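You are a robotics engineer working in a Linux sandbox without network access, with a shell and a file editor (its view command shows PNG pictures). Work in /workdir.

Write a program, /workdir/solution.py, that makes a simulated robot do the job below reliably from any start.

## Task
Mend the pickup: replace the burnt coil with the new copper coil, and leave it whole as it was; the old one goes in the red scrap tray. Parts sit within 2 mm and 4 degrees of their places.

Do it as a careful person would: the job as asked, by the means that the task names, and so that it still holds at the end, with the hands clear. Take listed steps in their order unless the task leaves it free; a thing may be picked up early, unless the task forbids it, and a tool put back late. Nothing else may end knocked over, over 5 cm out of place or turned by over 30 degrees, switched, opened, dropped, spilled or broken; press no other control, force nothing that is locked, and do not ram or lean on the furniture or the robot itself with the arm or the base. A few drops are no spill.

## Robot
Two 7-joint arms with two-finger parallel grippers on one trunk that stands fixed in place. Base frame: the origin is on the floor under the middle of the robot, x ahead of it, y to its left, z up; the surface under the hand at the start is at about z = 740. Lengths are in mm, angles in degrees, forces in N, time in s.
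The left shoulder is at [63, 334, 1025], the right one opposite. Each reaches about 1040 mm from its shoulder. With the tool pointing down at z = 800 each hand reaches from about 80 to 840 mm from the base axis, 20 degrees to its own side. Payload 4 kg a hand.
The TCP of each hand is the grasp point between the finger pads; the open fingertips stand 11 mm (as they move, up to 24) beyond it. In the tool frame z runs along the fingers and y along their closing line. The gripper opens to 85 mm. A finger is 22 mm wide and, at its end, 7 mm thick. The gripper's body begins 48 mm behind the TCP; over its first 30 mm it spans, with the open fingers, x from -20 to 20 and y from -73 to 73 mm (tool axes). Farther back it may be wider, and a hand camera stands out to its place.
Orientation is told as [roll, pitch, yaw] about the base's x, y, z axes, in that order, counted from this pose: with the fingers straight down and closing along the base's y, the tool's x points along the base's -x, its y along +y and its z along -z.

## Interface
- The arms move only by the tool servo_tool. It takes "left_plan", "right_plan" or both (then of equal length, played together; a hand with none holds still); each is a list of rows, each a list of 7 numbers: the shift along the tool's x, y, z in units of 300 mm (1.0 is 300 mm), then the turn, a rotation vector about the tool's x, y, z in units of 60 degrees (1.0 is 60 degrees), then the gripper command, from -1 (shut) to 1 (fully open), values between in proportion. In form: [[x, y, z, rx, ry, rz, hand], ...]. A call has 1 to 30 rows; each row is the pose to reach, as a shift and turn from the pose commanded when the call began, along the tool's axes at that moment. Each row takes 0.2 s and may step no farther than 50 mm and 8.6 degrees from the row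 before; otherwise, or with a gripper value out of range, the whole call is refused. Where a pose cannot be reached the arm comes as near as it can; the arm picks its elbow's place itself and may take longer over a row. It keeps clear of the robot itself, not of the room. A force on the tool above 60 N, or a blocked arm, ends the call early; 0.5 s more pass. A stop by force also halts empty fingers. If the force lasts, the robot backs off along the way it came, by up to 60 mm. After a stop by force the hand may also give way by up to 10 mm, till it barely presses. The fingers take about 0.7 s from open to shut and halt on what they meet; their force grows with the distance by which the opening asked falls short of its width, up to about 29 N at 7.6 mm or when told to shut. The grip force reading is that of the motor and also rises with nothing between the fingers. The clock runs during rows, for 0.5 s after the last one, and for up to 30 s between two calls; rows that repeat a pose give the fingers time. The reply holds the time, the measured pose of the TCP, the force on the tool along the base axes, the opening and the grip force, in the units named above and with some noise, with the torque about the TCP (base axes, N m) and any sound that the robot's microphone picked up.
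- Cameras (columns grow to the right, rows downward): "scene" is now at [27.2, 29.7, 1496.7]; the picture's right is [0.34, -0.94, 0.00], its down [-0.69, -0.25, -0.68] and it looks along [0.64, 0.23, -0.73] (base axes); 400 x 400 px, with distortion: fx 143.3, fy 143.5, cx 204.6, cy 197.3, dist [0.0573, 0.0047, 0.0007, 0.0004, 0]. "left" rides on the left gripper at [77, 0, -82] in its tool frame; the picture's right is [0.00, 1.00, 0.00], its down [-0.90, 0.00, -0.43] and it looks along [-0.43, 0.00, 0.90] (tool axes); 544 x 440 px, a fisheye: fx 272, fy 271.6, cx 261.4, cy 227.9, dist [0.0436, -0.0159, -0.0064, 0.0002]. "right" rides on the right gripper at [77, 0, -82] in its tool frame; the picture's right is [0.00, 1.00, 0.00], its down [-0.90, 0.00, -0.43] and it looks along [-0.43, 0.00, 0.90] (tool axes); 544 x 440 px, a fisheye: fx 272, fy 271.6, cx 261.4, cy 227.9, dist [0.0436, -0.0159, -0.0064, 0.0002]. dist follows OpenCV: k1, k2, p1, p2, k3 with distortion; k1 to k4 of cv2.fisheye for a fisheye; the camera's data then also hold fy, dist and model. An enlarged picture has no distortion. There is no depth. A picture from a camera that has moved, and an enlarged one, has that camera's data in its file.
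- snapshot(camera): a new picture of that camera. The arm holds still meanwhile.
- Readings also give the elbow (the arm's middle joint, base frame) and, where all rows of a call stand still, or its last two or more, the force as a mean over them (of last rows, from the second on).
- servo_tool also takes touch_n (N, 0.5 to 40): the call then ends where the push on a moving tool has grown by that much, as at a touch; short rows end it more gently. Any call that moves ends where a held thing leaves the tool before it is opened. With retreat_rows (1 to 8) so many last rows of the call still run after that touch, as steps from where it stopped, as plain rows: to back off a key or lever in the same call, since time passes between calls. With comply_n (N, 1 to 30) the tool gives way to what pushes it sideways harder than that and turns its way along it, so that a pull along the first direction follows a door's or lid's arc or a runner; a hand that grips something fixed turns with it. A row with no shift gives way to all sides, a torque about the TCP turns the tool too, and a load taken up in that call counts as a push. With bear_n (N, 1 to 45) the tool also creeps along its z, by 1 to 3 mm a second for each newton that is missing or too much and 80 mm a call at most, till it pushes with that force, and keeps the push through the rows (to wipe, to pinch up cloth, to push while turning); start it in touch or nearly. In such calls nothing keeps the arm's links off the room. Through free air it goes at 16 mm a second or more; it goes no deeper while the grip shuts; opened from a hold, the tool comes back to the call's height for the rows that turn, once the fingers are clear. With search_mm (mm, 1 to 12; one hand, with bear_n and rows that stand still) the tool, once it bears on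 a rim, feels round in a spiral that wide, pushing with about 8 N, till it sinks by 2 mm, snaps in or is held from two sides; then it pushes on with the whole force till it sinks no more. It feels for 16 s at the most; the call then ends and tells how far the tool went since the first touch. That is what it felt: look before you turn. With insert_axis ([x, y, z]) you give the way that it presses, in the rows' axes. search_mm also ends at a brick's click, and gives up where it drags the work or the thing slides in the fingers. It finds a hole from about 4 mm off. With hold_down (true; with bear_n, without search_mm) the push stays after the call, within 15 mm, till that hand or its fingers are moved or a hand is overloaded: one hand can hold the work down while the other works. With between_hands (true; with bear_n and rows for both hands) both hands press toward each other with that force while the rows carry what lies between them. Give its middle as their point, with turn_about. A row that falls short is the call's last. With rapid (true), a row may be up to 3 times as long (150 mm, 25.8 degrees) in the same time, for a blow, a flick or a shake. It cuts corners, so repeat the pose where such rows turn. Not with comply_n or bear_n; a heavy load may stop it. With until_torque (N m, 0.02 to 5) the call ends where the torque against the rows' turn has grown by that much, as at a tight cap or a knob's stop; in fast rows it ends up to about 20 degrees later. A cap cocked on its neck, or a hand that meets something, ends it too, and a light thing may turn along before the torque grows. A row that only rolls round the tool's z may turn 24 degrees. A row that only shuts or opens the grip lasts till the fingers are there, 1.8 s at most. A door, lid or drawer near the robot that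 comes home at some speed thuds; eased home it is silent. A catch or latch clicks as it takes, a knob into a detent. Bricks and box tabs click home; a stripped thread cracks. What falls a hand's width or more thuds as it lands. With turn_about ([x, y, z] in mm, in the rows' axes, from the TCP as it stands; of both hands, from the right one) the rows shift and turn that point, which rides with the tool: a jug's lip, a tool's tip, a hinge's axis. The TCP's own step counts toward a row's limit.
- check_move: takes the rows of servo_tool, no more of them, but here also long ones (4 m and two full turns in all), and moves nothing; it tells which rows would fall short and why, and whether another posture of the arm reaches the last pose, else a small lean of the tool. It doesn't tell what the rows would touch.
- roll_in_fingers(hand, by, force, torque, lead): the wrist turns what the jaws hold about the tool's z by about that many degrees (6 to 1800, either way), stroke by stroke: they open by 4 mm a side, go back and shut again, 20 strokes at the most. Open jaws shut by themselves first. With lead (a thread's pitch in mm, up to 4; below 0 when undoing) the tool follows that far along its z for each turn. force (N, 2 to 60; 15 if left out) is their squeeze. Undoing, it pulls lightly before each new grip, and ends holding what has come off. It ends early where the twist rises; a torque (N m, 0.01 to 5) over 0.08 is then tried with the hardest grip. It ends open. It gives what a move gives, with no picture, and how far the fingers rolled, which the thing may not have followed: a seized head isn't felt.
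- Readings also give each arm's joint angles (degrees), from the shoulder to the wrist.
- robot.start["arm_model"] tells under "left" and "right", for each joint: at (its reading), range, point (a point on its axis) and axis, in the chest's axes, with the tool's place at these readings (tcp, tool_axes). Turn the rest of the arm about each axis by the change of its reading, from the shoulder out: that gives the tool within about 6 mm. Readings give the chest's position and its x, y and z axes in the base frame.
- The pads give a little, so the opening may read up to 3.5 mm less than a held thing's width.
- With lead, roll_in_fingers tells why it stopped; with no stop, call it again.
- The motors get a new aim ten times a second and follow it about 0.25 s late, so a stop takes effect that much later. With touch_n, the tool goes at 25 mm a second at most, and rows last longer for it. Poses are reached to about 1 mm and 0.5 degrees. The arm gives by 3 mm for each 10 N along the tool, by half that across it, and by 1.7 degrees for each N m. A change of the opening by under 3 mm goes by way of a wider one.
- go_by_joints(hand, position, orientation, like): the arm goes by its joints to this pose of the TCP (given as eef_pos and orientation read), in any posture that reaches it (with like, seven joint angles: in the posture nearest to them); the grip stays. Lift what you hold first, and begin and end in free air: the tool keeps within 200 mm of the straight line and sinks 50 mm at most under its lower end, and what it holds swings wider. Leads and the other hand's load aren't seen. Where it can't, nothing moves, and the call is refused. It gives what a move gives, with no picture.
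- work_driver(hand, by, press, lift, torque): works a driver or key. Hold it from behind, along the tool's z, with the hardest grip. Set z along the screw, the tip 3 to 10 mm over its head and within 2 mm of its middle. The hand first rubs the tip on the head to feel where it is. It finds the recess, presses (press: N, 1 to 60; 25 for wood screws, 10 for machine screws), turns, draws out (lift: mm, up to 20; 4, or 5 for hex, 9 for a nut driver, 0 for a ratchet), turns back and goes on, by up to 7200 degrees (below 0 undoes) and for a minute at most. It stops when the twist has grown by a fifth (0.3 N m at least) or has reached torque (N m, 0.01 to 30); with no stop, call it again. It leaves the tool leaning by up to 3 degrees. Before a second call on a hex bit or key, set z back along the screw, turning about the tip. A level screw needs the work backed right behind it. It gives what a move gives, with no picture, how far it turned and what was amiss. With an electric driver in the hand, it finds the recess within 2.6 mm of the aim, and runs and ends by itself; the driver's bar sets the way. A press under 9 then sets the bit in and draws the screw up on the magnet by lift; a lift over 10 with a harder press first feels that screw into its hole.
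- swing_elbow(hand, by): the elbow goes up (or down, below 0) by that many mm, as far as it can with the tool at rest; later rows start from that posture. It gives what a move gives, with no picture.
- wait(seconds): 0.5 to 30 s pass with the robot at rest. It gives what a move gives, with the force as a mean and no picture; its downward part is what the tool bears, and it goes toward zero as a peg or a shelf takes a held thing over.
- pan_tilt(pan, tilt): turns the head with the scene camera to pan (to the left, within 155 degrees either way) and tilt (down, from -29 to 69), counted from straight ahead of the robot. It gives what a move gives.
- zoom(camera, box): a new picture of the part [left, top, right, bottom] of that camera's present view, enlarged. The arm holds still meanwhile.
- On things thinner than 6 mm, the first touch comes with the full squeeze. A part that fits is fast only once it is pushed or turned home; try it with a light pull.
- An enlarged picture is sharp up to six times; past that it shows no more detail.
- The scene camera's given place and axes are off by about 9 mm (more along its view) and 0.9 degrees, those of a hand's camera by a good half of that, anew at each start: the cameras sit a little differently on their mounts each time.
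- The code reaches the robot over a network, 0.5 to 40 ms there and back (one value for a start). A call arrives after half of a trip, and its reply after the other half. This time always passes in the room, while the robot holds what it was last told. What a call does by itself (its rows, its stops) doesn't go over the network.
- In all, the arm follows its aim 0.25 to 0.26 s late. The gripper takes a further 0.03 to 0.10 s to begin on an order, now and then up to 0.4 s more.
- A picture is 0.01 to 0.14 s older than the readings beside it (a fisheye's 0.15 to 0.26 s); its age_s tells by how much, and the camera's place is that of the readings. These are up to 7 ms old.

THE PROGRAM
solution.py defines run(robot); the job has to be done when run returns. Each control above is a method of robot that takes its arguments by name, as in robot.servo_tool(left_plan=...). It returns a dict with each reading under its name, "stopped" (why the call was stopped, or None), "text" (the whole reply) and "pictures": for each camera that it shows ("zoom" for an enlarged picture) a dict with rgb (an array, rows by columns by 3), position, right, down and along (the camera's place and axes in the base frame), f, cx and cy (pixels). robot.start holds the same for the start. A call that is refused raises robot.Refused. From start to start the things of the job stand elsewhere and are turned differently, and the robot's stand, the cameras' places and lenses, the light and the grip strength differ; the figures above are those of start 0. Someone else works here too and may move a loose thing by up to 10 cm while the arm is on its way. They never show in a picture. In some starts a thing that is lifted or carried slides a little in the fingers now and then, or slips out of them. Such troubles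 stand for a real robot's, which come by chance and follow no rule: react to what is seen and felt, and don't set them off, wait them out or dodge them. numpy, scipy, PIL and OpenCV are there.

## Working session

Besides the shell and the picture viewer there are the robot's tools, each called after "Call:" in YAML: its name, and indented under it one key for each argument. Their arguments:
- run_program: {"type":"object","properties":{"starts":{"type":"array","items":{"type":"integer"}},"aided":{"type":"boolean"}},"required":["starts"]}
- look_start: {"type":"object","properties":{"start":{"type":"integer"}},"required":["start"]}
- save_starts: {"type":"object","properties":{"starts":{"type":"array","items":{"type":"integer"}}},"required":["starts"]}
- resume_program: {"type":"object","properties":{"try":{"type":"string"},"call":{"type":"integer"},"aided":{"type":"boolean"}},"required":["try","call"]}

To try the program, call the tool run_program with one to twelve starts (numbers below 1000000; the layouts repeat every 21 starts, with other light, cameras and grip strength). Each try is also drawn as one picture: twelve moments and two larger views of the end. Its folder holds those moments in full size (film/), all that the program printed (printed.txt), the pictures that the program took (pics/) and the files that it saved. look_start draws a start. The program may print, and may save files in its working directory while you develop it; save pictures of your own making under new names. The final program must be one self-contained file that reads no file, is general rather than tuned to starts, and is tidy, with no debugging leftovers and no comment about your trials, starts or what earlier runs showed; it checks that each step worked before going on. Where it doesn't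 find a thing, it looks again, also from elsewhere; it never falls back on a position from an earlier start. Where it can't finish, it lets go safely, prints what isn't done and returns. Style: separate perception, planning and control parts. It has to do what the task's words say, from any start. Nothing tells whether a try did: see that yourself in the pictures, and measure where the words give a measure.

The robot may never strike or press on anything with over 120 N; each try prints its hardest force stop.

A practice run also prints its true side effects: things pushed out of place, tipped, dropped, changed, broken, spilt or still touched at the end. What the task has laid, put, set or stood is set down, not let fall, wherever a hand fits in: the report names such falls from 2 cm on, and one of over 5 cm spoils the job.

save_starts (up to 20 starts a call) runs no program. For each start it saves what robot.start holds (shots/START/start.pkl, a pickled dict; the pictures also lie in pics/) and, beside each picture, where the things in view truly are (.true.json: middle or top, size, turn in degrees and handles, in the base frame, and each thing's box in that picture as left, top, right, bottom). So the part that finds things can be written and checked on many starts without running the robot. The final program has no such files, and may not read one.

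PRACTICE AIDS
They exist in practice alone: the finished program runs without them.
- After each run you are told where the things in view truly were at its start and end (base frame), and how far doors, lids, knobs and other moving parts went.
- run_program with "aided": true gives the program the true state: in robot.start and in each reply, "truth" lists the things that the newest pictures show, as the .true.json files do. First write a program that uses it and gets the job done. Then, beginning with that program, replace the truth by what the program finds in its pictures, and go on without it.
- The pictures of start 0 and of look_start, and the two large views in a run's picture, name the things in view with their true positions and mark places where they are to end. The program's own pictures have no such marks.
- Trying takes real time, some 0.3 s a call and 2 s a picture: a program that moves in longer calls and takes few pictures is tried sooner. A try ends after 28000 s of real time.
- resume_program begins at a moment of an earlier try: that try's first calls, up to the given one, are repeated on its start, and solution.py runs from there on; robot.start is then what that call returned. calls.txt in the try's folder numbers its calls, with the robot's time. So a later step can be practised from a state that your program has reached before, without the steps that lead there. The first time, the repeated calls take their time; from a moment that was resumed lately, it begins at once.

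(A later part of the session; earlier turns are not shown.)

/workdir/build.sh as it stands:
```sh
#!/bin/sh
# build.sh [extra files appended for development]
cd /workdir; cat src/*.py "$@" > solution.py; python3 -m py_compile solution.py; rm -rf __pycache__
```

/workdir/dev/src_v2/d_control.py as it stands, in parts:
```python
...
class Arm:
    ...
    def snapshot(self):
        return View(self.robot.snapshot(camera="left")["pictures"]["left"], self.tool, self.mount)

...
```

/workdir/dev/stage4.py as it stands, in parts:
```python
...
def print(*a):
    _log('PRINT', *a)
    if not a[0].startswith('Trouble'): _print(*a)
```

```bash
cd /workdir; md5sum solution.py dev/solution_v2.py runs/030_start20/solution.py; ls runs | tail -3; cat runs/030_start20/printed.txt; ls runs | sed 's/.*start//' | sort -nu | tr '\n' ' '
```

```text
30b41f66d56fe4150e302d8004364784  solution.py
30b41f66d56fe4150e302d8004364784  dev/solution_v2.py
30b41f66d56fe4150e302d8004364784  runs/030_start20/solution.py
029_start122
029_start124
030_start20
Trouble: the copper coil slipped from the fingers.
The pickup is mended.
0 1 2 3 4 5 6 7 8 9 10 11 12 13 14 15 16 17 18 19 20 21 22 23 24 25 26 27 28 29 30 31 32 33 34 35 36 37 38 39 40 42 43 44 45 46 106 107 108 113 115 116 117 118 119 120 122 124 
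```

View /workdir/runs/030_start20/film.png

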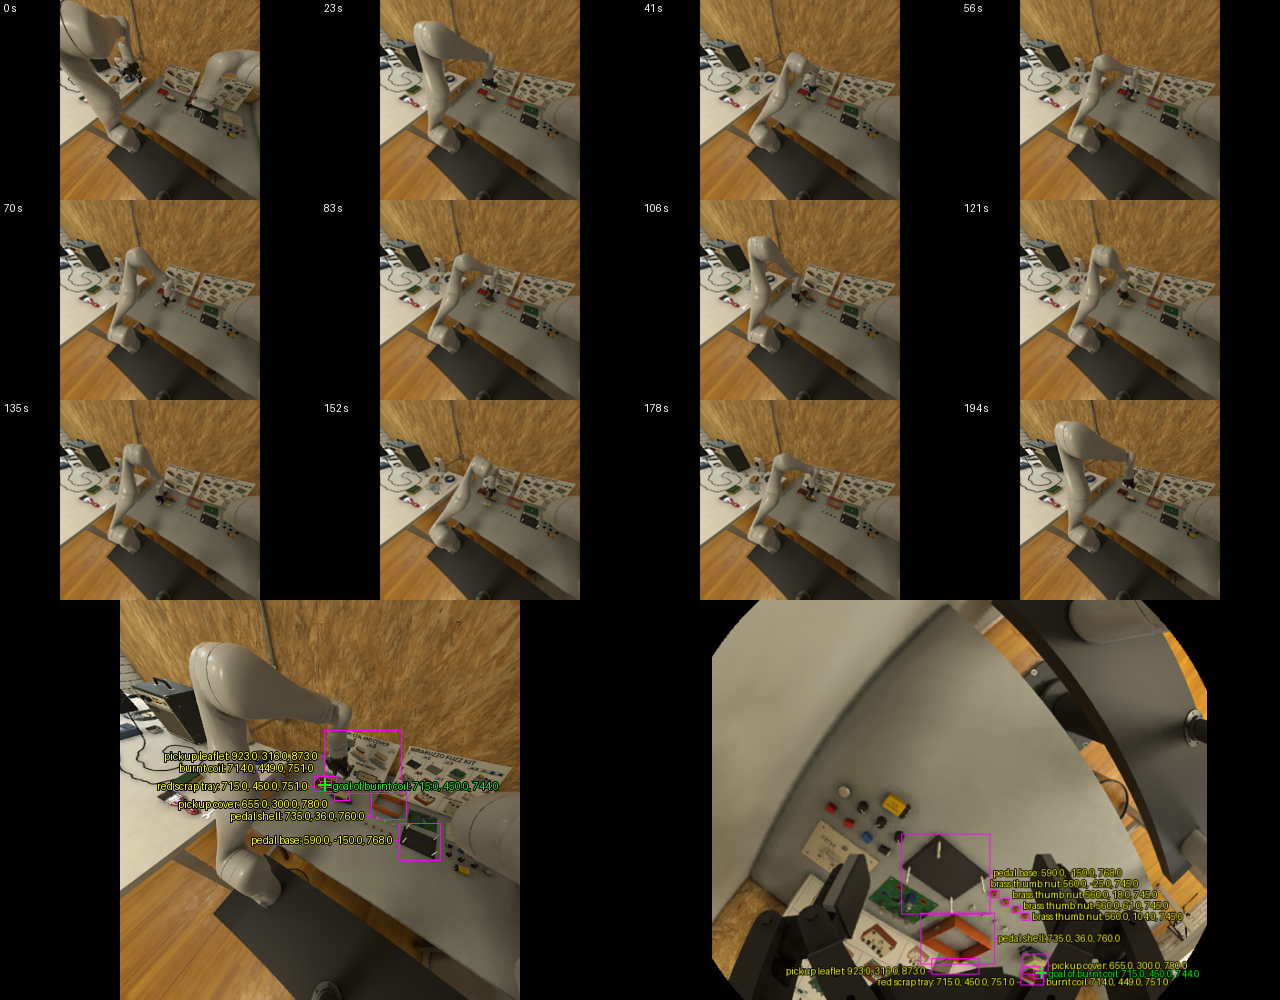

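Call:
run_program:
  starts: [2100,3154,4205,5256,6307,7359,8416,9468,10501,21003,42010,63011]

```text
start 2100: the program ran to its end; ended at 174 s after 95 calls; force stops 0; side effects: none; picture: runs/031_start2100/film.png
truly, at the start (base frame, mm): copper coil middle [624.0, 269.0, 747.0], turned 96.0 degrees; pickup cover middle [705.0, 250.0, 780.0], turned -90.0 degrees; scrap top [765.0, 400.0, 744.0], turned -90.0 degrees; steel rule middle [520.0, 640.0, 940.0], turned 8.0 degrees; beaker of water middle [360.0, 670.0, 995.0], turned 0.0 degrees; open-ended spanner middle [215.0, 621.0, 941.0], turned 5.0 degrees; tremolo spring middle [478.0, 755.0, 944.0], turned 75.0 degrees; masking tape middle [580.0, 730.0, 952.0], turned 0.0 degrees; tremolo spring middle [460.0, 770.0, 944.0], turned 60.0 degrees; glass cleaning dish middle [370.0, 780.0, 958.0], turned 0.0 degrees; brass thumb nut middle [610.0, 11.0, 745.0], turned -90.0 degrees; brass thumb nut middle [610.0, 54.0, 745.0], turned -90.0 degrees; brass thumb nut middle [610.0, -32.0, 745.0], turned -90.0 degrees; brass thumb nut middle [610.0, -75.0, 745.0], turned -90.0 degrees; spacer middle [675.0, 11.0, 745.0], turned -90.0 degrees; spacer middle [675.0, 54.0, 745.0], turned -90.0 degrees
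truly, at the end (base frame, mm): copper coil middle [705.0, 250.0, 777.0], turned -90.0 degrees; pickup cover middle [705.0, 250.0, 780.0], turned -90.0 degrees; burnt coil middle [766.0, 399.0, 751.0], turned 90.0 degrees; scrap top [765.0, 400.0, 744.0], turned -90.0 degrees; red scrap tray middle [765.0, 400.0, 751.0], turned -90.0 degrees; brass thumb nut middle [610.0, 54.0, 745.0], turned -90.0 degrees; steel rule middle [520.0, 640.0, 940.0], turned 8.0 degrees; pickup leaflet middle [946.0, 326.0, 873.0], turned -93.0 degrees; brass thumb nut middle [610.0, 11.0, 745.0], turned -90.0 degrees; brass thumb nut middle [610.0, -32.0, 745.0], turned -90.0 degrees; pedal base middle [640.0, -200.0, 768.0], turned -90.0 degrees; pedal shell middle [785.0, -14.0, 760.0], turned -93.0 degrees; masking tape middle [580.0, 730.0, 952.0], turned 0.0 degrees; brass thumb nut middle [610.0, -75.0, 745.0], turned -90.0 degrees
The pickup is mended.

start 3154: the program ran to its end; ended at 171 s after 95 calls; force stops 0; side effects: none; picture: runs/031_start3154/film.png
truly, at the start (base frame, mm): copper coil middle [721.0, 306.0, 747.0], turned -141.0 degrees; pickup cover middle [655.0, 300.0, 780.0], turned -90.0 degrees; scrap top [563.0, 479.0, 744.0], turned 148.0 degrees; steel rule middle [470.0, 690.0, 940.0], turned 8.0 degrees; beaker of water middle [310.0, 720.0, 995.0], turned 0.0 degrees; brass thumb nut middle [560.0, 61.0, 745.0], turned -90.0 degrees; brass thumb nut middle [560.0, 104.0, 745.0], turned -90.0 degrees; open-ended spanner middle [165.0, 671.0, 941.0], turned 5.0 degrees; brass thumb nut middle [560.0, 18.0, 745.0], turned -90.0 degrees; brass thumb nut middle [560.0, -25.0, 745.0], turned -90.0 degrees; masking tape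 middle [530.0, 780.0, 952.0], turned 0.0 degrees; tremolo spring middle [428.0, 805.0, 944.0], turned 75.0 degrees; spacer middle [625.0, 61.0, 745.0], turned -90.0 degrees; spacer middle [625.0, 104.0, 745.0], turned -90.0 degrees; spacer middle [625.0, 18.0, 745.0], turned -90.0 degrees; tremolo spring middle [410.0, 820.0, 944.0], turned 60.0 degrees
truly, at the end (base frame, mm): copper coil middle [655.0, 300.0, 777.0], turned -90.0 degrees; pickup cover middle [655.0, 300.0, 780.0], turned -90.0 degrees; burnt coil middle [562.0, 479.0, 751.0], turned -32.0 degrees; scrap top [563.0, 479.0, 744.0], turned 148.0 degrees; red scrap tray middle [563.0, 479.0, 751.0], turned 148.0 degrees; brass thumb nut middle [560.0, 104.0, 745.0], turned -90.0 degrees; brass thumb nut middle [560.0, 61.0, 745.0], turned -90.0 degrees; pickup leaflet middle [910.0, 421.0, 873.0], turned -93.0 degrees; brass thumb nut middle [560.0, 18.0, 745.0], turned -90.0 degrees; pedal shell middle [735.0, 36.0, 760.0], turned -93.0 degrees; brass thumb nut middle [560.0, -25.0, 745.0], turned -90.0 degrees; pedal base middle [590.0, -150.0, 768.0], turned -90.0 degrees; steel rule middle [470.0, 690.0, 940.0], turned 8.0 degrees
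The pickup is mended.

start 4205: the program ran to its end; ended at 182 s after 102 calls; force stops 0; side effects: none; picture: runs/031_start4205/film.png
truly, at the start (base frame, mm): copper coil middle [769.0, 258.0, 747.0], turned 84.0 degrees; pickup cover middle [705.0, 250.0, 780.0], turned -90.0 degrees; scrap top [684.0, 386.0, 744.0], turned -21.0 degrees; steel rule middle [520.0, 640.0, 940.0], turned 8.0 degrees; beaker of water middle [360.0, 670.0, 995.0], turned 0.0 degrees; masking tape middle [580.0, 730.0, 952.0], turned 0.0 degrees; tremolo spring middle [478.0, 755.0, 944.0], turned 75.0 degrees; tremolo spring middle [460.0, 770.0, 944.0], turned 60.0 degrees; open-ended spanner middle [215.0, 621.0, 941.0], turned 5.0 degrees; glass cleaning dish middle [370.0, 780.0, 958.0], turned 0.0 degrees; brass thumb nut middle [610.0, -32.0, 745.0], turned -90.0 degrees; brass thumb nut middle [610.0, -75.0, 745.0], turned -90.0 degrees; brass thumb nut middle [610.0, 11.0, 745.0], turned -90.0 degrees; spare potentiometer middle [562.0, 840.0, 955.0], turned 0.0 degrees; red scrap tray middle [684.0, 386.0, 751.0], turned -21.0 degrees; brass thumb nut middle [610.0, 54.0, 745.0], turned -90.0 degrees
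truly, at the end (base frame, mm): copper coil middle [705.0, 250.0, 777.0], turned -90.0 degrees; pickup cover middle [705.0, 250.0, 780.0], turned -90.0 degrees; burnt coil middle [682.0, 386.0, 751.0], turned -21.0 degrees; scrap top [684.0, 386.0, 744.0], turned -21.0 degrees; red scrap tray middle [684.0, 386.0, 751.0], turned -21.0 degrees; brass thumb nut middle [610.0, 54.0, 745.0], turned -90.0 degrees; steel rule middle [520.0, 640.0, 940.0], turned 8.0 degrees; brass thumb nut middle [610.0, 11.0, 745.0], turned -90.0 degrees; pickup leaflet middle [969.0, 346.0, 873.0], turned -95.0 degrees; brass thumb nut middle [610.0, -32.0, 745.0], turned -90.0 degrees; pedal base middle [640.0, -200.0, 768.0], turned -90.0 degrees; pedal shell middle [785.0, -14.0, 760.0], turned -93.0 degrees; masking tape middle [580.0, 730.0, 952.0], turned 0.0 degrees; beaker of water middle [360.0, 670.0, 995.0], turned 0.0 degrees; brass thumb nut middle [610.0, -75.0, 745.0], turned -90.0 degrees
The pickup is mended.

start 5256: the program ran to its end; ended at 169 s after 92 calls; force stops 0; side effects: none; picture: runs/031_start5256/film.png
truly, at the start (base frame, mm): copper coil middle [568.0, 335.0, 747.0], turned 20.0 degrees; pickup cover middle [655.0, 300.0, 780.0], turned -90.0 degrees; scrap top [715.0, 450.0, 744.0], turned -90.0 degrees; steel rule middle [470.0, 690.0, 940.0], turned 8.0 degrees; beaker of water middle [310.0, 720.0, 995.0], turned 0.0 degrees; masking tape middle [530.0, 780.0, 952.0], turned 0.0 degrees; tremolo spring middle [428.0, 805.0, 944.0], turned 75.0 degrees; tremolo spring middle [410.0, 820.0, 944.0], turned 60.0 degrees; glass cleaning dish middle [320.0, 830.0, 958.0], turned 0.0 degrees; spare potentiometer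 middle [512.0, 890.0, 955.0], turned 0.0 degrees; open-ended spanner middle [165.0, 671.0, 941.0], turned 5.0 degrees; sanding block middle [430.0, 910.0, 955.0], turned 30.0 degrees; spare potentiometer middle [551.0, 922.0, 955.0], turned 70.0 degrees; brass thumb nut middle [560.0, 18.0, 745.0], turned -90.0 degrees; brass thumb nut middle [560.0, -25.0, 745.0], turned -90.0 degrees; brass thumb nut middle [560.0, 61.0, 745.0], turned -90.0 degrees
truly, at the end (base frame, mm): copper coil middle [655.0, 300.0, 777.0], turned -90.0 degrees; pickup cover middle [655.0, 300.0, 780.0], turned -90.0 degrees; burnt coil middle [716.0, 449.0, 751.0], turned 89.0 degrees; scrap top [715.0, 450.0, 744.0], turned -90.0 degrees; red scrap tray middle [715.0, 450.0, 751.0], turned -90.0 degrees; brass thumb nut middle [560.0, 104.0, 745.0], turned -90.0 degrees; brass thumb nut middle [560.0, 61.0, 745.0], turned -90.0 degrees; pickup leaflet middle [906.0, 368.0, 873.0], turned -82.0 degrees; pedal shell middle [735.0, 36.0, 760.0], turned -93.0 degrees; brass thumb nut middle [560.0, 18.0, 745.0], turned -90.0 degrees; brass thumb nut middle [560.0, -25.0, 745.0], turned -90.0 degrees; pedal base middle [590.0, -150.0, 768.0], turned -90.0 degrees; steel rule middle [470.0, 690.0, 940.0], turned 8.0 degrees
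The pickup is mended.

start 6307: the program ran to its end; ended at 233 s after 129 calls; force stops 0; side effects: none; picture: runs/031_start6307/film.png
truly, at the start (base frame, mm): copper coil middle [650.0, 383.0, 747.0], turned 133.0 degrees; pickup cover middle [755.0, 200.0, 780.0], turned -90.0 degrees; scrap top [653.0, 173.0, 744.0], turned -38.0 degrees; beaker of water middle [410.0, 620.0, 995.0], turned 0.0 degrees; steel rule middle [570.0, 590.0, 940.0], turned 8.0 degrees; tremolo spring middle [528.0, 705.0, 944.0], turned 75.0 degrees; tremolo spring middle [510.0, 720.0, 944.0], turned 60.0 degrees; masking tape middle [630.0, 680.0, 952.0], turned 0.0 degrees; glass cleaning dish middle [420.0, 730.0, 958.0], turned 0.0 degrees; open-ended spanner middle [265.0, 571.0, 941.0], turned 5.0 degrees; sanding block middle [530.0, 810.0, 955.0], turned 30.0 degrees; spare potentiometer middle [612.0, 790.0, 955.0], turned 0.0 degrees; dusting brush middle [220.0, 720.0, 948.0], turned 90.0 degrees; sponge middle [320.0, 820.0, 956.0]; spare potentiometer middle [651.0, 822.0, 955.0], turned 70.0 degrees; brass thumb nut middle [660.0, 4.0, 745.0], turned -90.0 degrees
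truly, at the end (base frame, mm): copper coil middle [755.0, 200.0, 777.0], turned -90.0 degrees; pickup cover middle [755.0, 200.0, 780.0], turned -90.0 degrees; burnt coil middle [652.0, 171.0, 751.0], turned -38.0 degrees; scrap top [651.0, 172.0, 744.0], turned -38.0 degrees; red scrap tray middle [651.0, 172.0, 751.0], turned -38.0 degrees; steel rule middle [570.0, 590.0, 940.0], turned 8.0 degrees; beaker of water middle [410.0, 620.0, 995.0], turned 0.0 degrees; brass thumb nut middle [660.0, 4.0, 745.0], turned -90.0 degrees; masking tape middle [630.0, 680.0, 952.0], turned 0.0 degrees; spacer middle [725.0, 4.0, 745.0], turned -90.0 degrees; brass thumb nut middle [660.0, -39.0, 745.0], turned -90.0 degrees; pickup leaflet middle [1000.0, 334.0, 873.0], turned -90.0 degrees; open-ended spanner middle [265.0, 571.0, 941.0], turned 5.0 degrees; pedal base middle [690.0, -250.0, 768.0], turned -90.0 degrees
Trouble: the burnt coil slipped from the fingers.
Trouble: the fingers do not fit beside the burnt coil.
The pickup is mended.

start 7359: the program ran to its end; ended at 247 s after 144 calls; force stops 0; side effects: none; picture: runs/031_start7359/film.png
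truly, at the start (base frame, mm): copper coil middle [572.0, 248.0, 747.0], turned 139.0 degrees; pickup cover middle [705.0, 250.0, 780.0], turned -90.0 degrees; scrap top [718.0, 403.0, 744.0], turned -168.0 degrees; beaker of water middle [360.0, 670.0, 995.0], turned 0.0 degrees; steel rule middle [520.0, 640.0, 940.0], turned 8.0 degrees; open-ended spanner middle [215.0, 621.0, 941.0], turned 5.0 degrees; tremolo spring middle [478.0, 755.0, 944.0], turned 75.0 degrees; masking tape middle [580.0, 730.0, 952.0], turned 0.0 degrees; tremolo spring middle [460.0, 770.0, 944.0], turned 60.0 degrees; brass thumb nut middle [610.0, -32.0, 745.0], turned -90.0 degrees; glass cleaning dish middle [370.0, 780.0, 958.0], turned 0.0 degrees; brass thumb nut middle [610.0, 11.0, 745.0], turned -90.0 degrees; brass thumb nut middle [610.0, -75.0, 745.0], turned -90.0 degrees; brass thumb nut middle [610.0, 54.0, 745.0], turned -90.0 degrees; spacer middle [675.0, -32.0, 745.0], turned -90.0 degrees; spacer middle [675.0, 11.0, 745.0], turned -90.0 degrees
truly, at the end (base frame, mm): copper coil middle [705.0, 250.0, 777.0], turned -90.0 degrees; pickup cover middle [705.0, 250.0, 780.0], turned -90.0 degrees; burnt coil middle [717.0, 403.0, 751.0], turned 12.0 degrees; scrap top [718.0, 403.0, 744.0], turned -168.0 degrees; red scrap tray middle [718.0, 403.0, 751.0], turned -168.0 degrees; brass thumb nut middle [610.0, 54.0, 745.0], turned -90.0 degrees; spacer middle [675.0, 54.0, 745.0], turned -90.0 degrees; steel rule middle [520.0, 640.0, 940.0], turned 8.0 degrees; brass thumb nut middle [610.0, 11.0, 745.0], turned -90.0 degrees; spacer middle [675.0, 11.0, 745.0], turned -90.0 degrees; pickup leaflet middle [957.0, 375.0, 873.0], turned -97.0 degrees; brass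 thumb nut middle [610.0, -32.0, 745.0], turned -90.0 degrees; spacer middle [675.0, -32.0, 745.0], turned -90.0 degrees; pedal base middle [640.0, -200.0, 768.0], turned -90.0 degrees; pedal shell middle [785.0, -14.0, 760.0], turned -93.0 degrees; masking tape middle [580.0, 730.0, 952.0], turned 0.0 degrees
Trouble: the copper coil slipped from the fingers.
Trouble: the copper coil slipped from the fingers.
The pickup is mended.

start 8416: the program ran to its end; ended at 181 s after 102 calls; force stops 0; side effects: none; picture: runs/031_start8416/film.png
truly, at the start (base frame, mm): copper coil middle [545.0, 303.0, 747.0], turned -93.0 degrees; pickup cover middle [655.0, 300.0, 780.0], turned -90.0 degrees; scrap top [715.0, 450.0, 744.0], turned -90.0 degrees; steel rule middle [470.0, 690.0, 940.0], turned 8.0 degrees; beaker of water middle [310.0, 720.0, 995.0], turned 0.0 degrees; masking tape middle [530.0, 780.0, 952.0], turned 0.0 degrees; tremolo spring middle [428.0, 805.0, 944.0], turned 75.0 degrees; tremolo spring middle [410.0, 820.0, 944.0], turned 60.0 degrees; glass cleaning dish middle [320.0, 830.0, 958.0], turned 0.0 degrees; brass thumb nut middle [560.0, 61.0, 745.0], turned -90.0 degrees; brass thumb nut middle [560.0, 18.0, 745.0], turned -90.0 degrees; brass thumb nut middle [560.0, 104.0, 745.0], turned -90.0 degrees; brass thumb nut middle [560.0, -25.0, 745.0], turned -90.0 degrees; spare potentiometer middle [512.0, 890.0, 955.0], turned 0.0 degrees; open-ended spanner middle [165.0, 671.0, 941.0], turned 5.0 degrees; sanding block middle [430.0, 910.0, 955.0], turned 30.0 degrees
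truly, at the end (base frame, mm): copper coil middle [655.0, 300.0, 777.0], turned -90.0 degrees; pickup cover middle [655.0, 300.0, 780.0], turned -90.0 degrees; burnt coil middle [715.0, 450.0, 751.0], turned 89.0 degrees; scrap top [715.0, 450.0, 744.0], turned -90.0 degrees; red scrap tray middle [715.0, 450.0, 751.0], turned -90.0 degrees; brass thumb nut middle [560.0, 104.0, 745.0], turned -90.0 degrees; pickup leaflet middle [879.0, 408.0, 873.0], turned -90.0 degrees; brass thumb nut middle [560.0, 61.0, 745.0], turned -90.0 degrees; brass thumb nut middle [560.0, 18.0, 745.0], turned -90.0 degrees; pedal shell middle [735.0, 36.0, 760.0], turned -93.0 degrees; brass thumb nut middle [560.0, -25.0, 745.0], turned -90.0 degrees; pedal base middle [590.0, -150.0, 768.0], turned -90.0 degrees; steel rule middle [470.0, 690.0, 940.0], turned 8.0 degrees
The pickup is mended.

start 9468: the program ran to its end; ended at 194 s after 104 calls; force stops 0; side effects: none; picture: runs/031_start9468/film.png
truly, at the start (base frame, mm): copper coil middle [604.0, 288.0, 747.0], turned 89.0 degrees; pickup cover middle [655.0, 300.0, 780.0], turned -90.0 degrees; scrap top [715.0, 450.0, 744.0], turned -90.0 degrees; steel rule middle [470.0, 690.0, 940.0], turned 8.0 degrees; beaker of water middle [310.0, 720.0, 995.0], turned 0.0 degrees; masking tape middle [530.0, 780.0, 952.0], turned 0.0 degrees; tremolo spring middle [428.0, 805.0, 944.0], turned 75.0 degrees; brass thumb nut middle [560.0, 18.0, 745.0], turned -90.0 degrees; brass thumb nut middle [560.0, 61.0, 745.0], turned -90.0 degrees; brass thumb nut middle [560.0, -25.0, 745.0], turned -90.0 degrees; brass thumb nut middle [560.0, 104.0, 745.0], turned -90.0 degrees; tremolo spring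 middle [410.0, 820.0, 944.0], turned 60.0 degrees; open-ended spanner middle [165.0, 671.0, 941.0], turned 5.0 degrees; spacer middle [625.0, 18.0, 745.0], turned -90.0 degrees; spacer middle [625.0, 61.0, 745.0], turned -90.0 degrees; spacer middle [625.0, -25.0, 745.0], turned -90.0 degrees
truly, at the end (base frame, mm): copper coil middle [655.0, 300.0, 777.0], turned -90.0 degrees; pickup cover middle [655.0, 300.0, 780.0], turned -90.0 degrees; burnt coil middle [716.0, 448.0, 751.0], turned 90.0 degrees; scrap top [715.0, 450.0, 744.0], turned -90.0 degrees; red scrap tray middle [715.0, 450.0, 751.0], turned -90.0 degrees; brass thumb nut middle [560.0, 104.0, 745.0], turned -90.0 degrees; brass thumb nut middle [560.0, 61.0, 745.0], turned -90.0 degrees; pickup leaflet middle [926.0, 308.0, 873.0], turned -88.0 degrees; brass thumb nut middle [560.0, 18.0, 745.0], turned -90.0 degrees; pedal shell middle [735.0, 36.0, 760.0], turned -93.0 degrees; brass thumb nut middle [560.0, -25.0, 745.0], turned -90.0 degrees; pedal base middle [590.0, -150.0, 768.0], turned -90.0 degrees; steel rule middle [470.0, 690.0, 940.0], turned 8.0 degrees
The pickup is mended.

start 10501: the program ran to its end; ended at 174 s after 97 calls; force stops 0; side effects: none; picture: runs/031_start10501/film.png
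truly, at the start (base frame, mm): copper coil middle [732.0, 530.0, 747.0], turned 17.0 degrees; pickup cover middle [655.0, 300.0, 780.0], turned -90.0 degrees; scrap top [752.0, 290.0, 744.0], turned 79.0 degrees; steel rule middle [470.0, 690.0, 940.0], turned 8.0 degrees; masking tape middle [530.0, 780.0, 952.0], turned 0.0 degrees; beaker of water middle [310.0, 720.0, 995.0], turned 0.0 degrees; tremolo spring middle [428.0, 805.0, 944.0], turned 75.0 degrees; tremolo spring middle [410.0, 820.0, 944.0], turned 60.0 degrees; glass cleaning dish middle [320.0, 830.0, 958.0], turned 0.0 degrees; spare potentiometer middle [512.0, 890.0, 955.0], turned 0.0 degrees; sanding block middle [430.0, 910.0, 955.0], turned 30.0 degrees; spare potentiometer middle [551.0, 922.0, 955.0], turned 70.0 degrees; open-ended spanner middle [165.0, 671.0, 941.0], turned 5.0 degrees; brass thumb nut middle [560.0, 61.0, 745.0], turned -90.0 degrees; brass thumb nut middle [560.0, 18.0, 745.0], turned -90.0 degrees; brass thumb nut middle [560.0, 104.0, 745.0], turned -90.0 degrees
truly, at the end (base frame, mm): copper coil middle [655.0, 300.0, 777.0], turned -90.0 degrees; pickup cover middle [655.0, 300.0, 780.0], turned -90.0 degrees; burnt coil middle [752.0, 288.0, 751.0], turned 79.0 degrees; scrap top [752.0, 290.0, 744.0], turned 79.0 degrees; red scrap tray middle [752.0, 290.0, 751.0], turned 79.0 degrees; brass thumb nut middle [560.0, 104.0, 745.0], turned -90.0 degrees; brass thumb nut middle [560.0, 61.0, 745.0], turned -90.0 degrees; pickup leaflet middle [932.0, 357.0, 873.0], turned -91.0 degrees; brass thumb nut middle [560.0, 18.0, 745.0], turned -90.0 degrees; pedal shell middle [735.0, 36.0, 760.0], turned -93.0 degrees; brass thumb nut middle [560.0, -25.0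, 745.0], turned -90.0 degrees; steel rule middle [470.0, 690.0, 940.0], turned 8.0 degrees; pedal base middle [590.0, -150.0, 768.0], turned -90.0 degrees
The pickup is mended.

start 21003: the program ran to its end; ended at 176 s after 97 calls; force stops 0; side effects: none; picture: runs/031_start21003/film.png
truly, at the start (base frame, mm): copper coil middle [778.0, 337.0, 747.0], turned 49.0 degrees; pickup cover middle [705.0, 250.0, 780.0], turned -90.0 degrees; scrap top [632.0, 207.0, 744.0], turned -74.0 degrees; steel rule middle [520.0, 640.0, 940.0], turned 8.0 degrees; beaker of water middle [360.0, 670.0, 995.0], turned 0.0 degrees; open-ended spanner middle [215.0, 621.0, 941.0], turned 5.0 degrees; masking tape middle [580.0, 730.0, 952.0], turned 0.0 degrees; tremolo spring middle [478.0, 755.0, 944.0], turned 75.0 degrees; tremolo spring middle [460.0, 770.0, 944.0], turned 60.0 degrees; glass cleaning dish middle [370.0, 780.0, 958.0], turned 0.0 degrees; red scrap tray middle [632.0, 207.0, 751.0], turned -74.0 degrees; brass thumb nut middle [610.0, -32.0, 745.0], turned -90.0 degrees; brass thumb nut middle [610.0, -75.0, 745.0], turned -90.0 degrees; brass thumb nut middle [610.0, 11.0, 745.0], turned -90.0 degrees; brass thumb nut middle [610.0, 54.0, 745.0], turned -90.0 degrees; spare potentiometer middle [562.0, 840.0, 955.0], turned 0.0 degrees
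truly, at the end (base frame, mm): copper coil middle [705.0, 250.0, 777.0], turned -90.0 degrees; pickup cover middle [705.0, 250.0, 780.0], turned -90.0 degrees; burnt coil middle [632.0, 207.0, 751.0], turned -74.0 degrees; scrap top [632.0, 207.0, 744.0], turned -74.0 degrees; red scrap tray middle [632.0, 207.0, 751.0], turned -74.0 degrees; brass thumb nut middle [610.0, 54.0, 745.0], turned -90.0 degrees; steel rule middle [520.0, 640.0, 940.0], turned 8.0 degrees; brass thumb nut middle [610.0, 11.0, 745.0], turned -90.0 degrees; pickup leaflet middle [967.0, 328.0, 873.0], turned -91.0 degrees; brass thumb nut middle [610.0, -32.0, 745.0], turned -90.0 degrees; pedal shell middle [785.0, -14.0, 760.0], turned -93.0 degrees; masking tape middle [580.0, 730.0, 952.0], turned 0.0 degrees; beaker of water middle [360.0, 670.0, 995.0], turned 0.0 degrees; brass thumb nut middle [610.0, -75.0, 745.0], turned -90.0 degrees; pedal base middle [640.0, -200.0, 768.0], turned -90.0 degrees
The pickup is mended.

start 42010: the program ran to its end; ended at 169 s after 92 calls; force stops 0; side effects: none; picture: runs/031_start42010/film.png
truly, at the start (base frame, mm): copper coil middle [579.0, 312.0, 747.0], turned 174.0 degrees; pickup cover middle [655.0, 300.0, 780.0], turned -90.0 degrees; scrap top [726.0, 349.0, 744.0], turned -92.0 degrees; steel rule middle [470.0, 690.0, 940.0], turned 8.0 degrees; beaker of water middle [310.0, 720.0, 995.0], turned 0.0 degrees; masking tape middle [530.0, 780.0, 952.0], turned 0.0 degrees; tremolo spring middle [428.0, 805.0, 944.0], turned 75.0 degrees; tremolo spring middle [410.0, 820.0, 944.0], turned 60.0 degrees; open-ended spanner middle [165.0, 671.0, 941.0], turned 5.0 degrees; brass thumb nut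 middle [560.0, 18.0, 745.0], turned -90.0 degrees; brass thumb nut middle [560.0, -25.0, 745.0], turned -90.0 degrees; glass cleaning dish middle [320.0, 830.0, 958.0], turned 0.0 degrees; brass thumb nut middle [560.0, 61.0, 745.0], turned -90.0 degrees; brass thumb nut middle [560.0, 104.0, 745.0], turned -90.0 degrees; spacer middle [625.0, 18.0, 745.0], turned -90.0 degrees; spacer middle [625.0, -25.0, 745.0], turned -90.0 degrees
truly, at the end (base frame, mm): copper coil middle [655.0, 300.0, 777.0], turned -90.0 degrees; pickup cover middle [655.0, 300.0, 780.0], turned -90.0 degrees; burnt coil middle [726.0, 348.0, 751.0], turned 88.0 degrees; scrap top [726.0, 349.0, 744.0], turned -92.0 degrees; red scrap tray middle [726.0, 349.0, 751.0], turned -92.0 degrees; brass thumb nut middle [560.0, 104.0, 745.0], turned -90.0 degrees; brass thumb nut middle [560.0, 61.0, 745.0], turned -90.0 degrees; pickup leaflet middle [906.0, 411.0, 873.0], turned -90.0 degrees; pedal shell middle [735.0, 36.0, 760.0], turned -93.0 degrees; brass thumb nut middle [560.0, 18.0, 745.0], turned -90.0 degrees; brass thumb nut middle [560.0, -25.0, 745.0], turned -90.0 degrees; pedal base middle [590.0, -150.0, 768.0], turned -90.0 degrees; steel rule middle [470.0, 690.0, 940.0], turned 8.0 degrees
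The pickup is mended.

start 63011: the program ran to its end; ended at 171 s after 92 calls; force stops 0; side effects: none; picture: runs/031_start63011/film.png
truly, at the start (base frame, mm): copper coil middle [677.0, 249.0, 747.0], turned -33.0 degrees; pickup cover middle [755.0, 250.0, 780.0], turned -90.0 degrees; scrap top [672.0, 439.0, 744.0], turned -24.0 degrees; beaker of water middle [410.0, 670.0, 995.0], turned 0.0 degrees; open-ended spanner middle [265.0, 621.0, 941.0], turned 5.0 degrees; steel rule middle [570.0, 640.0, 940.0], turned 8.0 degrees; glass cleaning dish middle [420.0, 780.0, 958.0], turned 0.0 degrees; tremolo spring middle [528.0, 755.0, 944.0], turned 75.0 degrees; tremolo spring middle [510.0, 770.0, 944.0], turned 60.0 degrees; masking tape middle [630.0, 730.0, 952.0], turned 0.0 degrees; dusting brush middle [220.0, 770.0, 948.0], turned 90.0 degrees; brass thumb nut middle [660.0, 11.0, 745.0], turned -90.0 degrees; brass thumb nut middle [660.0, 54.0, 745.0], turned -90.0 degrees; brass thumb nut middle [660.0, -32.0, 745.0], turned -90.0 degrees; brass thumb nut middle [660.0, -75.0, 745.0], turned -90.0 degrees; sponge middle [320.0, 870.0, 956.0]
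truly, at the end (base frame, mm): copper coil middle [755.0, 250.0, 777.0], turned -90.0 degrees; pickup cover middle [755.0, 250.0, 780.0], turned -90.0 degrees; burnt coil middle [672.0, 439.0, 751.0], turned -24.0 degrees; scrap top [672.0, 439.0, 744.0], turned -24.0 degrees; red scrap tray middle [672.0, 439.0, 751.0], turned -24.0 degrees; steel rule middle [570.0, 640.0, 940.0], turned 8.0 degrees; brass thumb nut middle [660.0, 54.0, 745.0], turned -90.0 degrees; pickup leaflet middle [935.0, 349.0, 873.0], turned -92.0 degrees; brass thumb nut middle [660.0, 11.0, 745.0], turned -90.0 degrees; brass thumb nut middle [660.0, -32.0, 745.0], turned -90.0 degrees; beaker of water middle [410.0, 670.0, 995.0], turned 0.0 degrees; masking tape middle [630.0, 730.0, 952.0], turned 0.0 degrees; pedal base middle [690.0, -200.0, 768.0], turned -90.0 degrees; brass thumb nut middle [660.0, -75.0, 745.0], turned -90.0 degrees
The pickup is mended.
```

```bash
cd /workdir; md5sum solution.py dev/solution_v2.py runs/031_start7359/solution.py; ls runs/031_start7359 runs/031_start7359/film | tr '\n' ' '; echo; for r in 030_start20 031_start7359 031_start6307; do echo $r; ls runs/$r/pics | grep png | tr '\n' ' '; echo; tail -2 runs/$r/calls.txt; done
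python3 - <<'E'
import glob,cv2,numpy as np
ims=[]
for d in sorted(glob.glob('/workdir/runs/03[01]_*')):
    z=sorted(glob.glob(d+'/pics/*zoom*.png'))
    if not z: continue
    im=cv2.resize(cv2.imread(z[-1]),(250,250),interpolation=cv2.INTER_AREA); cv2.putText(im,d.split('start')[1],(4,16),0,.55,(0,255,255),1); ims.append(im)
print(len(ims))
while len(ims)%5: ims.append(ims[0]*0)
cv2.imwrite('/tmp/ends.png',np.vstack([np.hstack(ims[i:i+5]) for i in range(0,len(ims),5)]))
E
```

```text
30b41f66d56fe4150e302d8004364784  solution.py
30b41f66d56fe4150e302d8004364784  dev/solution_v2.py
30b41f66d56fe4150e302d8004364784  runs/031_start7359/solution.py
runs/031_start7359: calls.txt film film.png pics printed.txt solution.py  runs/031_start7359/film: 00_0s.png 01_31s.png 02_42s.png 03_65s.png 04_84s.png 05_100s.png 06_122s.png 07_136s.png 08_163s.png 09_192s.png 10_216s.png 11_247s.png 
030_start20
000_left.png 000_right.png 000_scene.png 007_left.png 009_zoom.png 012_zoom.png 014_zoom.png 017_zoom.png 019_zoom.png 022_zoom.png 024_left.png 028_zoom.png 034_zoom.png 037_left.png 038_zoom.png 047_zoom.png 049_zoom.png 056_zoom.png 060_left.png 061_zoom.png 067_zoom.png 071_zoom.png 077_zoom.png 083_zoom.png 084_left.png 087_zoom.png 094_zoom.png 097_zoom.png 101_zoom.png 105_zoom.png 110_zoom.png 116_zoom.png 118_zoom.png 128_zoom.png 132_zoom.png 
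109 190.6 s servo_tool
110 194.3 s servo_tool
031_start7359
000_left.png 000_right.png 000_scene.png 007_left.png 009_zoom.png 012_zoom.png 014_zoom.png 017_zoom.png 019_zoom.png 022_zoom.png 024_left.png 028_zoom.png 034_zoom.png 037_left.png 038_zoom.png 047_zoom.png 049_zoom.png 055_zoom.png 058_left.png 059_zoom.png 065_zoom.png 069_zoom.png 078_zoom.png 084_zoom.png 085_left.png 090_left.png 091_zoom.png 094_left.png 095_zoom.png 097_left.png 098_zoom.png 100_left.png 103_left.png 105_left.png 117_left.png 120_zoom.png 129_zoom.png 130_left.png 132_zoom.png 140_zoom.png 143_zoom.png 147_zoom.png 150_zoom.png 154_zoom.png 160_zoom.png 162_zoom.png 166_zoom.png 170_zoom.png 
143 242.8 s servo_tool
144 246.5 s servo_tool
031_start6307
000_left.png 000_right.png 000_scene.png 007_left.png 009_zoom.png 012_zoom.png 014_zoom.png 017_zoom.png 019_zoom.png 022_zoom.png 024_left.png 028_zoom.png 034_zoom.png 037_left.png 038_zoom.png 047_zoom.png 049_zoom.png 055_zoom.png 061_zoom.png 063_left.png 065_zoom.png 076_left.png 080_zoom.png 090_zoom.png 092_left.png 093_zoom.png 099_zoom.png 102_zoom.png 108_zoom.png 112_zoom.png 122_zoom.png 125_zoom.png 130_zoom.png 138_zoom.png 140_zoom.png 149_zoom.png 154_zoom.png 
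128 229.5 s servo_tool
129 233.3 s servo_tool
13
```

View /tmp/ends.png

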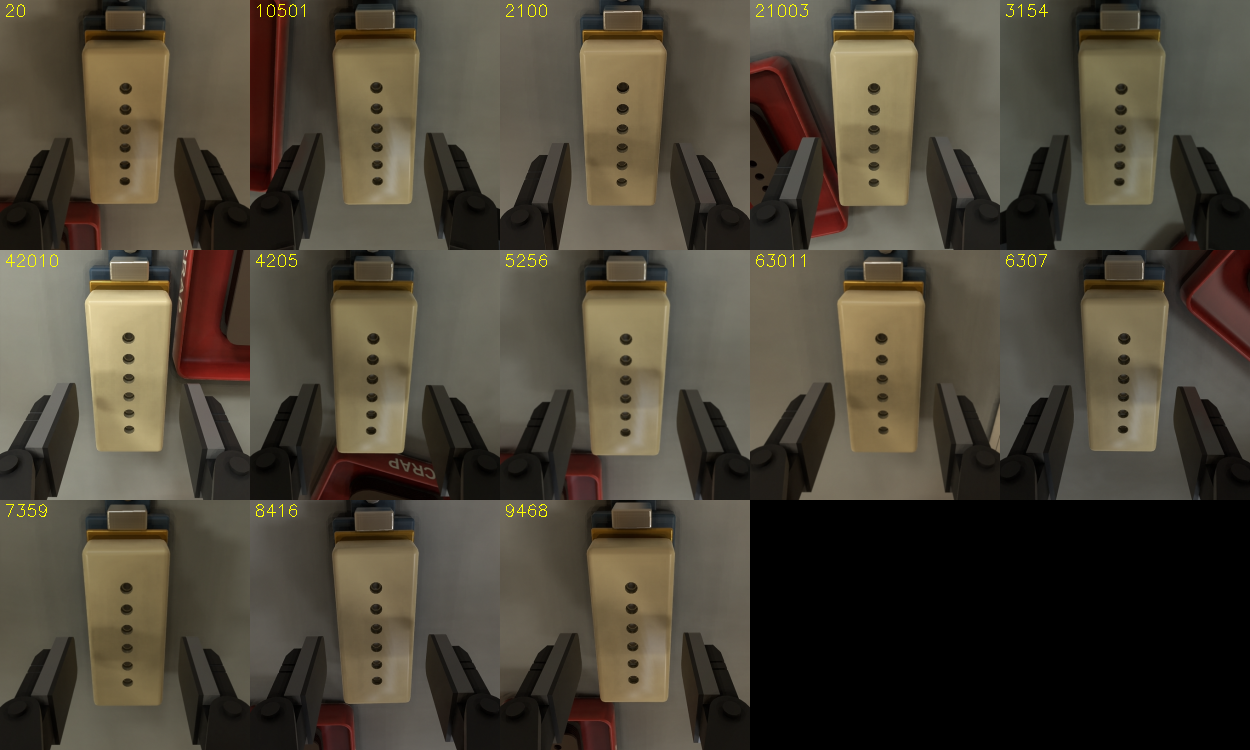

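```bash
cd /workdir && python3 - <<'E'
import cv2,numpy as np
L=[('031_start7359',n) for n in '078_zoom 085_left 091_zoom 117_left 130_left 150_zoom'.split()]+[('030_start20','084_left'),('031_start6307','063_left')]
ims=[]
for d,n in L:
    im=cv2.imread(f'/workdir/runs/{d}/pics/{n}.png'); k=330/max(im.shape[:2]); im=cv2.resize(im,None,fx=k,fy=k,interpolation=cv2.INTER_AREA)
    o=np.zeros((330,330,3),np.uint8); o[:im.shape[0],:im.shape[1]]=im[:330,:330]; cv2.putText(o,d.split('start')[1]+' '+n,(4,16),0,.5,(0,255,255),1); ims.append(o)
cv2.imwrite('/tmp/slips.png',np.vstack([np.hstack(ims[i:i+4]) for i in (0,4)]))
E
```

```text
(no output)
```

View /tmp/slips.png

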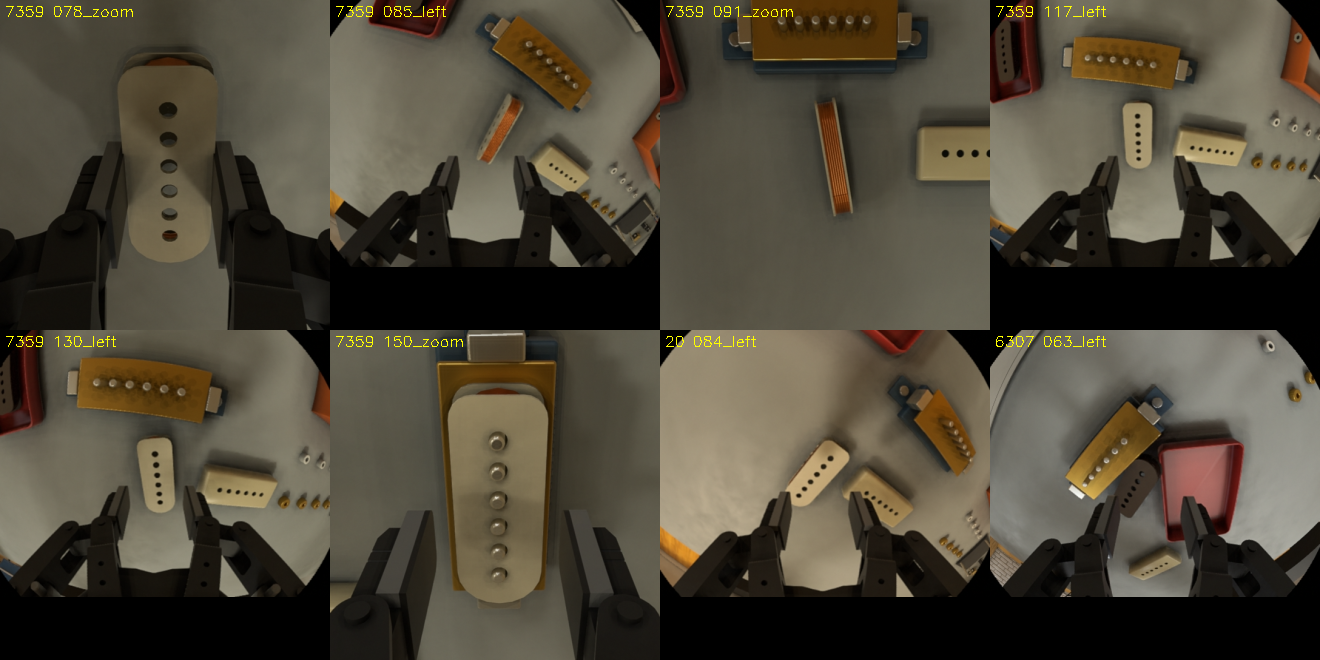

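```bash
cd /workdir && cat > dev/probe.py <<'E'


_run = run
def run(robot):
    if "truth" not in robot.start:
        return _run(robot)
    for t in robot.snapshot(camera="left").get("truth") or robot.start["truth"]:
        if t["name"] in ("copper coil", "burnt coil", "pickup cover"):
            print(t["name"], t["centre"], "yaw", t["yaw"], "tilt", t["tilt"])
E
./build.sh dev/probe.py
```

```text
(no output)
```

Call:
resume_program:
  try: "031_start7359"
  call: 144
  aided: true

```text
start 7359: the program ran to its end; ended at 247 s after 1 calls; force stops 0; side effects: none; picture: runs/032_start7359/film.png
truly, at the start (base frame, mm): copper coil middle [572.0, 248.0, 747.0], turned 139.0 degrees; pickup cover middle [705.0, 250.0, 780.0], turned -90.0 degrees; scrap top [718.0, 403.0, 744.0], turned -168.0 degrees; beaker of water middle [360.0, 670.0, 995.0], turned 0.0 degrees; steel rule middle [520.0, 640.0, 940.0], turned 8.0 degrees; open-ended spanner middle [215.0, 621.0, 941.0], turned 5.0 degrees; tremolo spring middle [478.0, 755.0, 944.0], turned 75.0 degrees; masking tape middle [580.0, 730.0, 952.0], turned 0.0 degrees; tremolo spring middle [460.0, 770.0, 944.0], turned 60.0 degrees; brass thumb nut middle [610.0, -32.0, 745.0], turned -90.0 degrees; glass cleaning dish middle [370.0, 780.0, 958.0], turned 0.0 degrees; brass thumb nut middle [610.0, 11.0, 745.0], turned -90.0 degrees; brass thumb nut middle [610.0, -75.0, 745.0], turned -90.0 degrees; brass thumb nut middle [610.0, 54.0, 745.0], turned -90.0 degrees; spacer middle [675.0, -32.0, 745.0], turned -90.0 degrees; spacer middle [675.0, 11.0, 745.0], turned -90.0 degrees
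truly, at the end (base frame, mm): pickup cover middle [705.0, 250.0, 780.0], turned -90.0 degrees; burnt coil middle [717.0, 403.0, 751.0], turned 12.0 degrees; scrap top [718.0, 403.0, 744.0], turned -168.0 degrees; red scrap tray middle [718.0, 403.0, 751.0], turned -168.0 degrees; brass thumb nut middle [610.0, 54.0, 745.0], turned -90.0 degrees; spacer middle [675.0, 54.0, 745.0], turned -90.0 degrees; steel rule middle [520.0, 640.0, 940.0], turned 8.0 degrees; brass thumb nut middle [610.0, 11.0, 745.0], turned -90.0 degrees; spacer middle [675.0, 11.0, 745.0], turned -90.0 degrees; pickup leaflet middle [957.0, 375.0, 873.0], turned -97.0 degrees; brass thumb nut middle [610.0, -32.0, 745.0], turned -90.0 degrees; spacer middle [675.0, -32.0, 745.0], turned -90.0 degrees; pedal base middle [640.0, -200.0, 768.0], turned -90.0 degrees; pedal shell middle [785.0, -14.0, 760.0], turned -93.0 degrees; masking tape middle [580.0, 730.0, 952.0], turned 0.0 degrees; beaker of water middle [360.0, 670.0, 995.0], turned 0.0 degrees
copper coil [705.0, 250.0, 777.0] yaw -90.0 tilt 180
pickup cover [705.0, 250.0, 780.0] yaw -90.0 tilt 0
burnt coil [717.0, 403.0, 751.0] yaw 12.0 tilt 0
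```

Call:
resume_program:
  try: "030_start20"
  call: 110
  aided: true

```text
start 20: the program ran to its end; ended at 194 s after 1 calls; force stops 0; side effects: none; picture: runs/033_start20/film.png
truly, at the start (base frame, mm): copper coil middle [503.0, 400.0, 747.0], turned 165.0 degrees; pickup cover middle [655.0, 300.0, 780.0], turned -90.0 degrees; scrap top [715.0, 450.0, 744.0], turned -90.0 degrees; steel rule middle [470.0, 690.0, 940.0], turned 8.0 degrees; beaker of water middle [310.0, 720.0, 995.0], turned 0.0 degrees; masking tape middle [530.0, 780.0, 952.0], turned 0.0 degrees; tremolo spring middle [428.0, 805.0, 944.0], turned 75.0 degrees; open-ended spanner middle [165.0, 671.0, 941.0], turned 5.0 degrees; tremolo spring middle [410.0, 820.0, 944.0], turned 60.0 degrees; glass cleaning dish middle [320.0, 830.0, 958.0], turned 0.0 degrees; brass thumb nut middle [560.0, 18.0, 745.0], turned -90.0 degrees; brass thumb nut middle [560.0, -25.0, 745.0], turned -90.0 degrees; brass thumb nut middle [560.0, 61.0, 745.0], turned -90.0 degrees; brass thumb nut middle [560.0, 104.0, 745.0], turned -90.0 degrees; spacer middle [625.0, 18.0, 745.0], turned -90.0 degrees; spacer middle [625.0, -25.0, 745.0], turned -90.0 degrees
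truly, at the end (base frame, mm): pickup cover middle [655.0, 300.0, 780.0], turned -90.0 degrees; burnt coil middle [714.0, 449.0, 751.0], turned 89.0 degrees; scrap top [715.0, 450.0, 744.0], turned -90.0 degrees; red scrap tray middle [715.0, 450.0, 751.0], turned -90.0 degrees; spacer middle [625.0, 104.0, 745.0], turned -90.0 degrees; brass thumb nut middle [560.0, 104.0, 745.0], turned -90.0 degrees; spacer middle [625.0, 61.0, 745.0], turned -90.0 degrees; brass thumb nut middle [560.0, 61.0, 745.0], turned -90.0 degrees; pickup leaflet middle [923.0, 316.0, 873.0], turned -93.0 degrees; spacer middle [625.0, 18.0, 745.0], turned -90.0 degrees; pedal shell middle [735.0, 36.0, 760.0], turned -93.0 degrees; brass thumb nut middle [560.0, 18.0, 745.0], turned -90.0 degrees; spacer middle [625.0, -25.0, 745.0], turned -90.0 degrees; brass thumb nut middle [560.0, -25.0, 745.0], turned -90.0 degrees; pedal base middle [590.0, -150.0, 768.0], turned -90.0 degrees; steel rule middle [470.0, 690.0, 940.0], turned 8.0 degrees
copper coil [655.0, 300.0, 777.0] yaw -90.0 tilt 0
pickup cover [655.0, 300.0, 780.0] yaw -90.0 tilt 0
burnt coil [714.0, 449.0, 751.0] yaw 89.0 tilt 0
```

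```bash
cd /workdir && cp dev/solution_v2.py solution.py && md5sum solution.py runs/031_start63011/solution.py && tail -3 solution.py
```

```text
30b41f66d56fe4150e302d8004364784  solution.py
30b41f66d56fe4150e302d8004364784  runs/031_start63011/solution.py
    if not repair.persist(repair.withdraw):
        undone.append("taking the hand clear")
    print(f"Not done: {', '.join(undone)}." if undone else "The pickup is mended.")
```

```bash
cd /workdir && md5sum solution.py dev/solution_v2.py && python3 -m py_compile solution.py && wc -l solution.py && grep -nE "open\(|pickle|truth|imwrite|\.save\(" solution.py | head
```

```text
30b41f66d56fe4150e302d8004364784  solution.py
30b41f66d56fe4150e302d8004364784  dev/solution_v2.py
1440 solution.py
```

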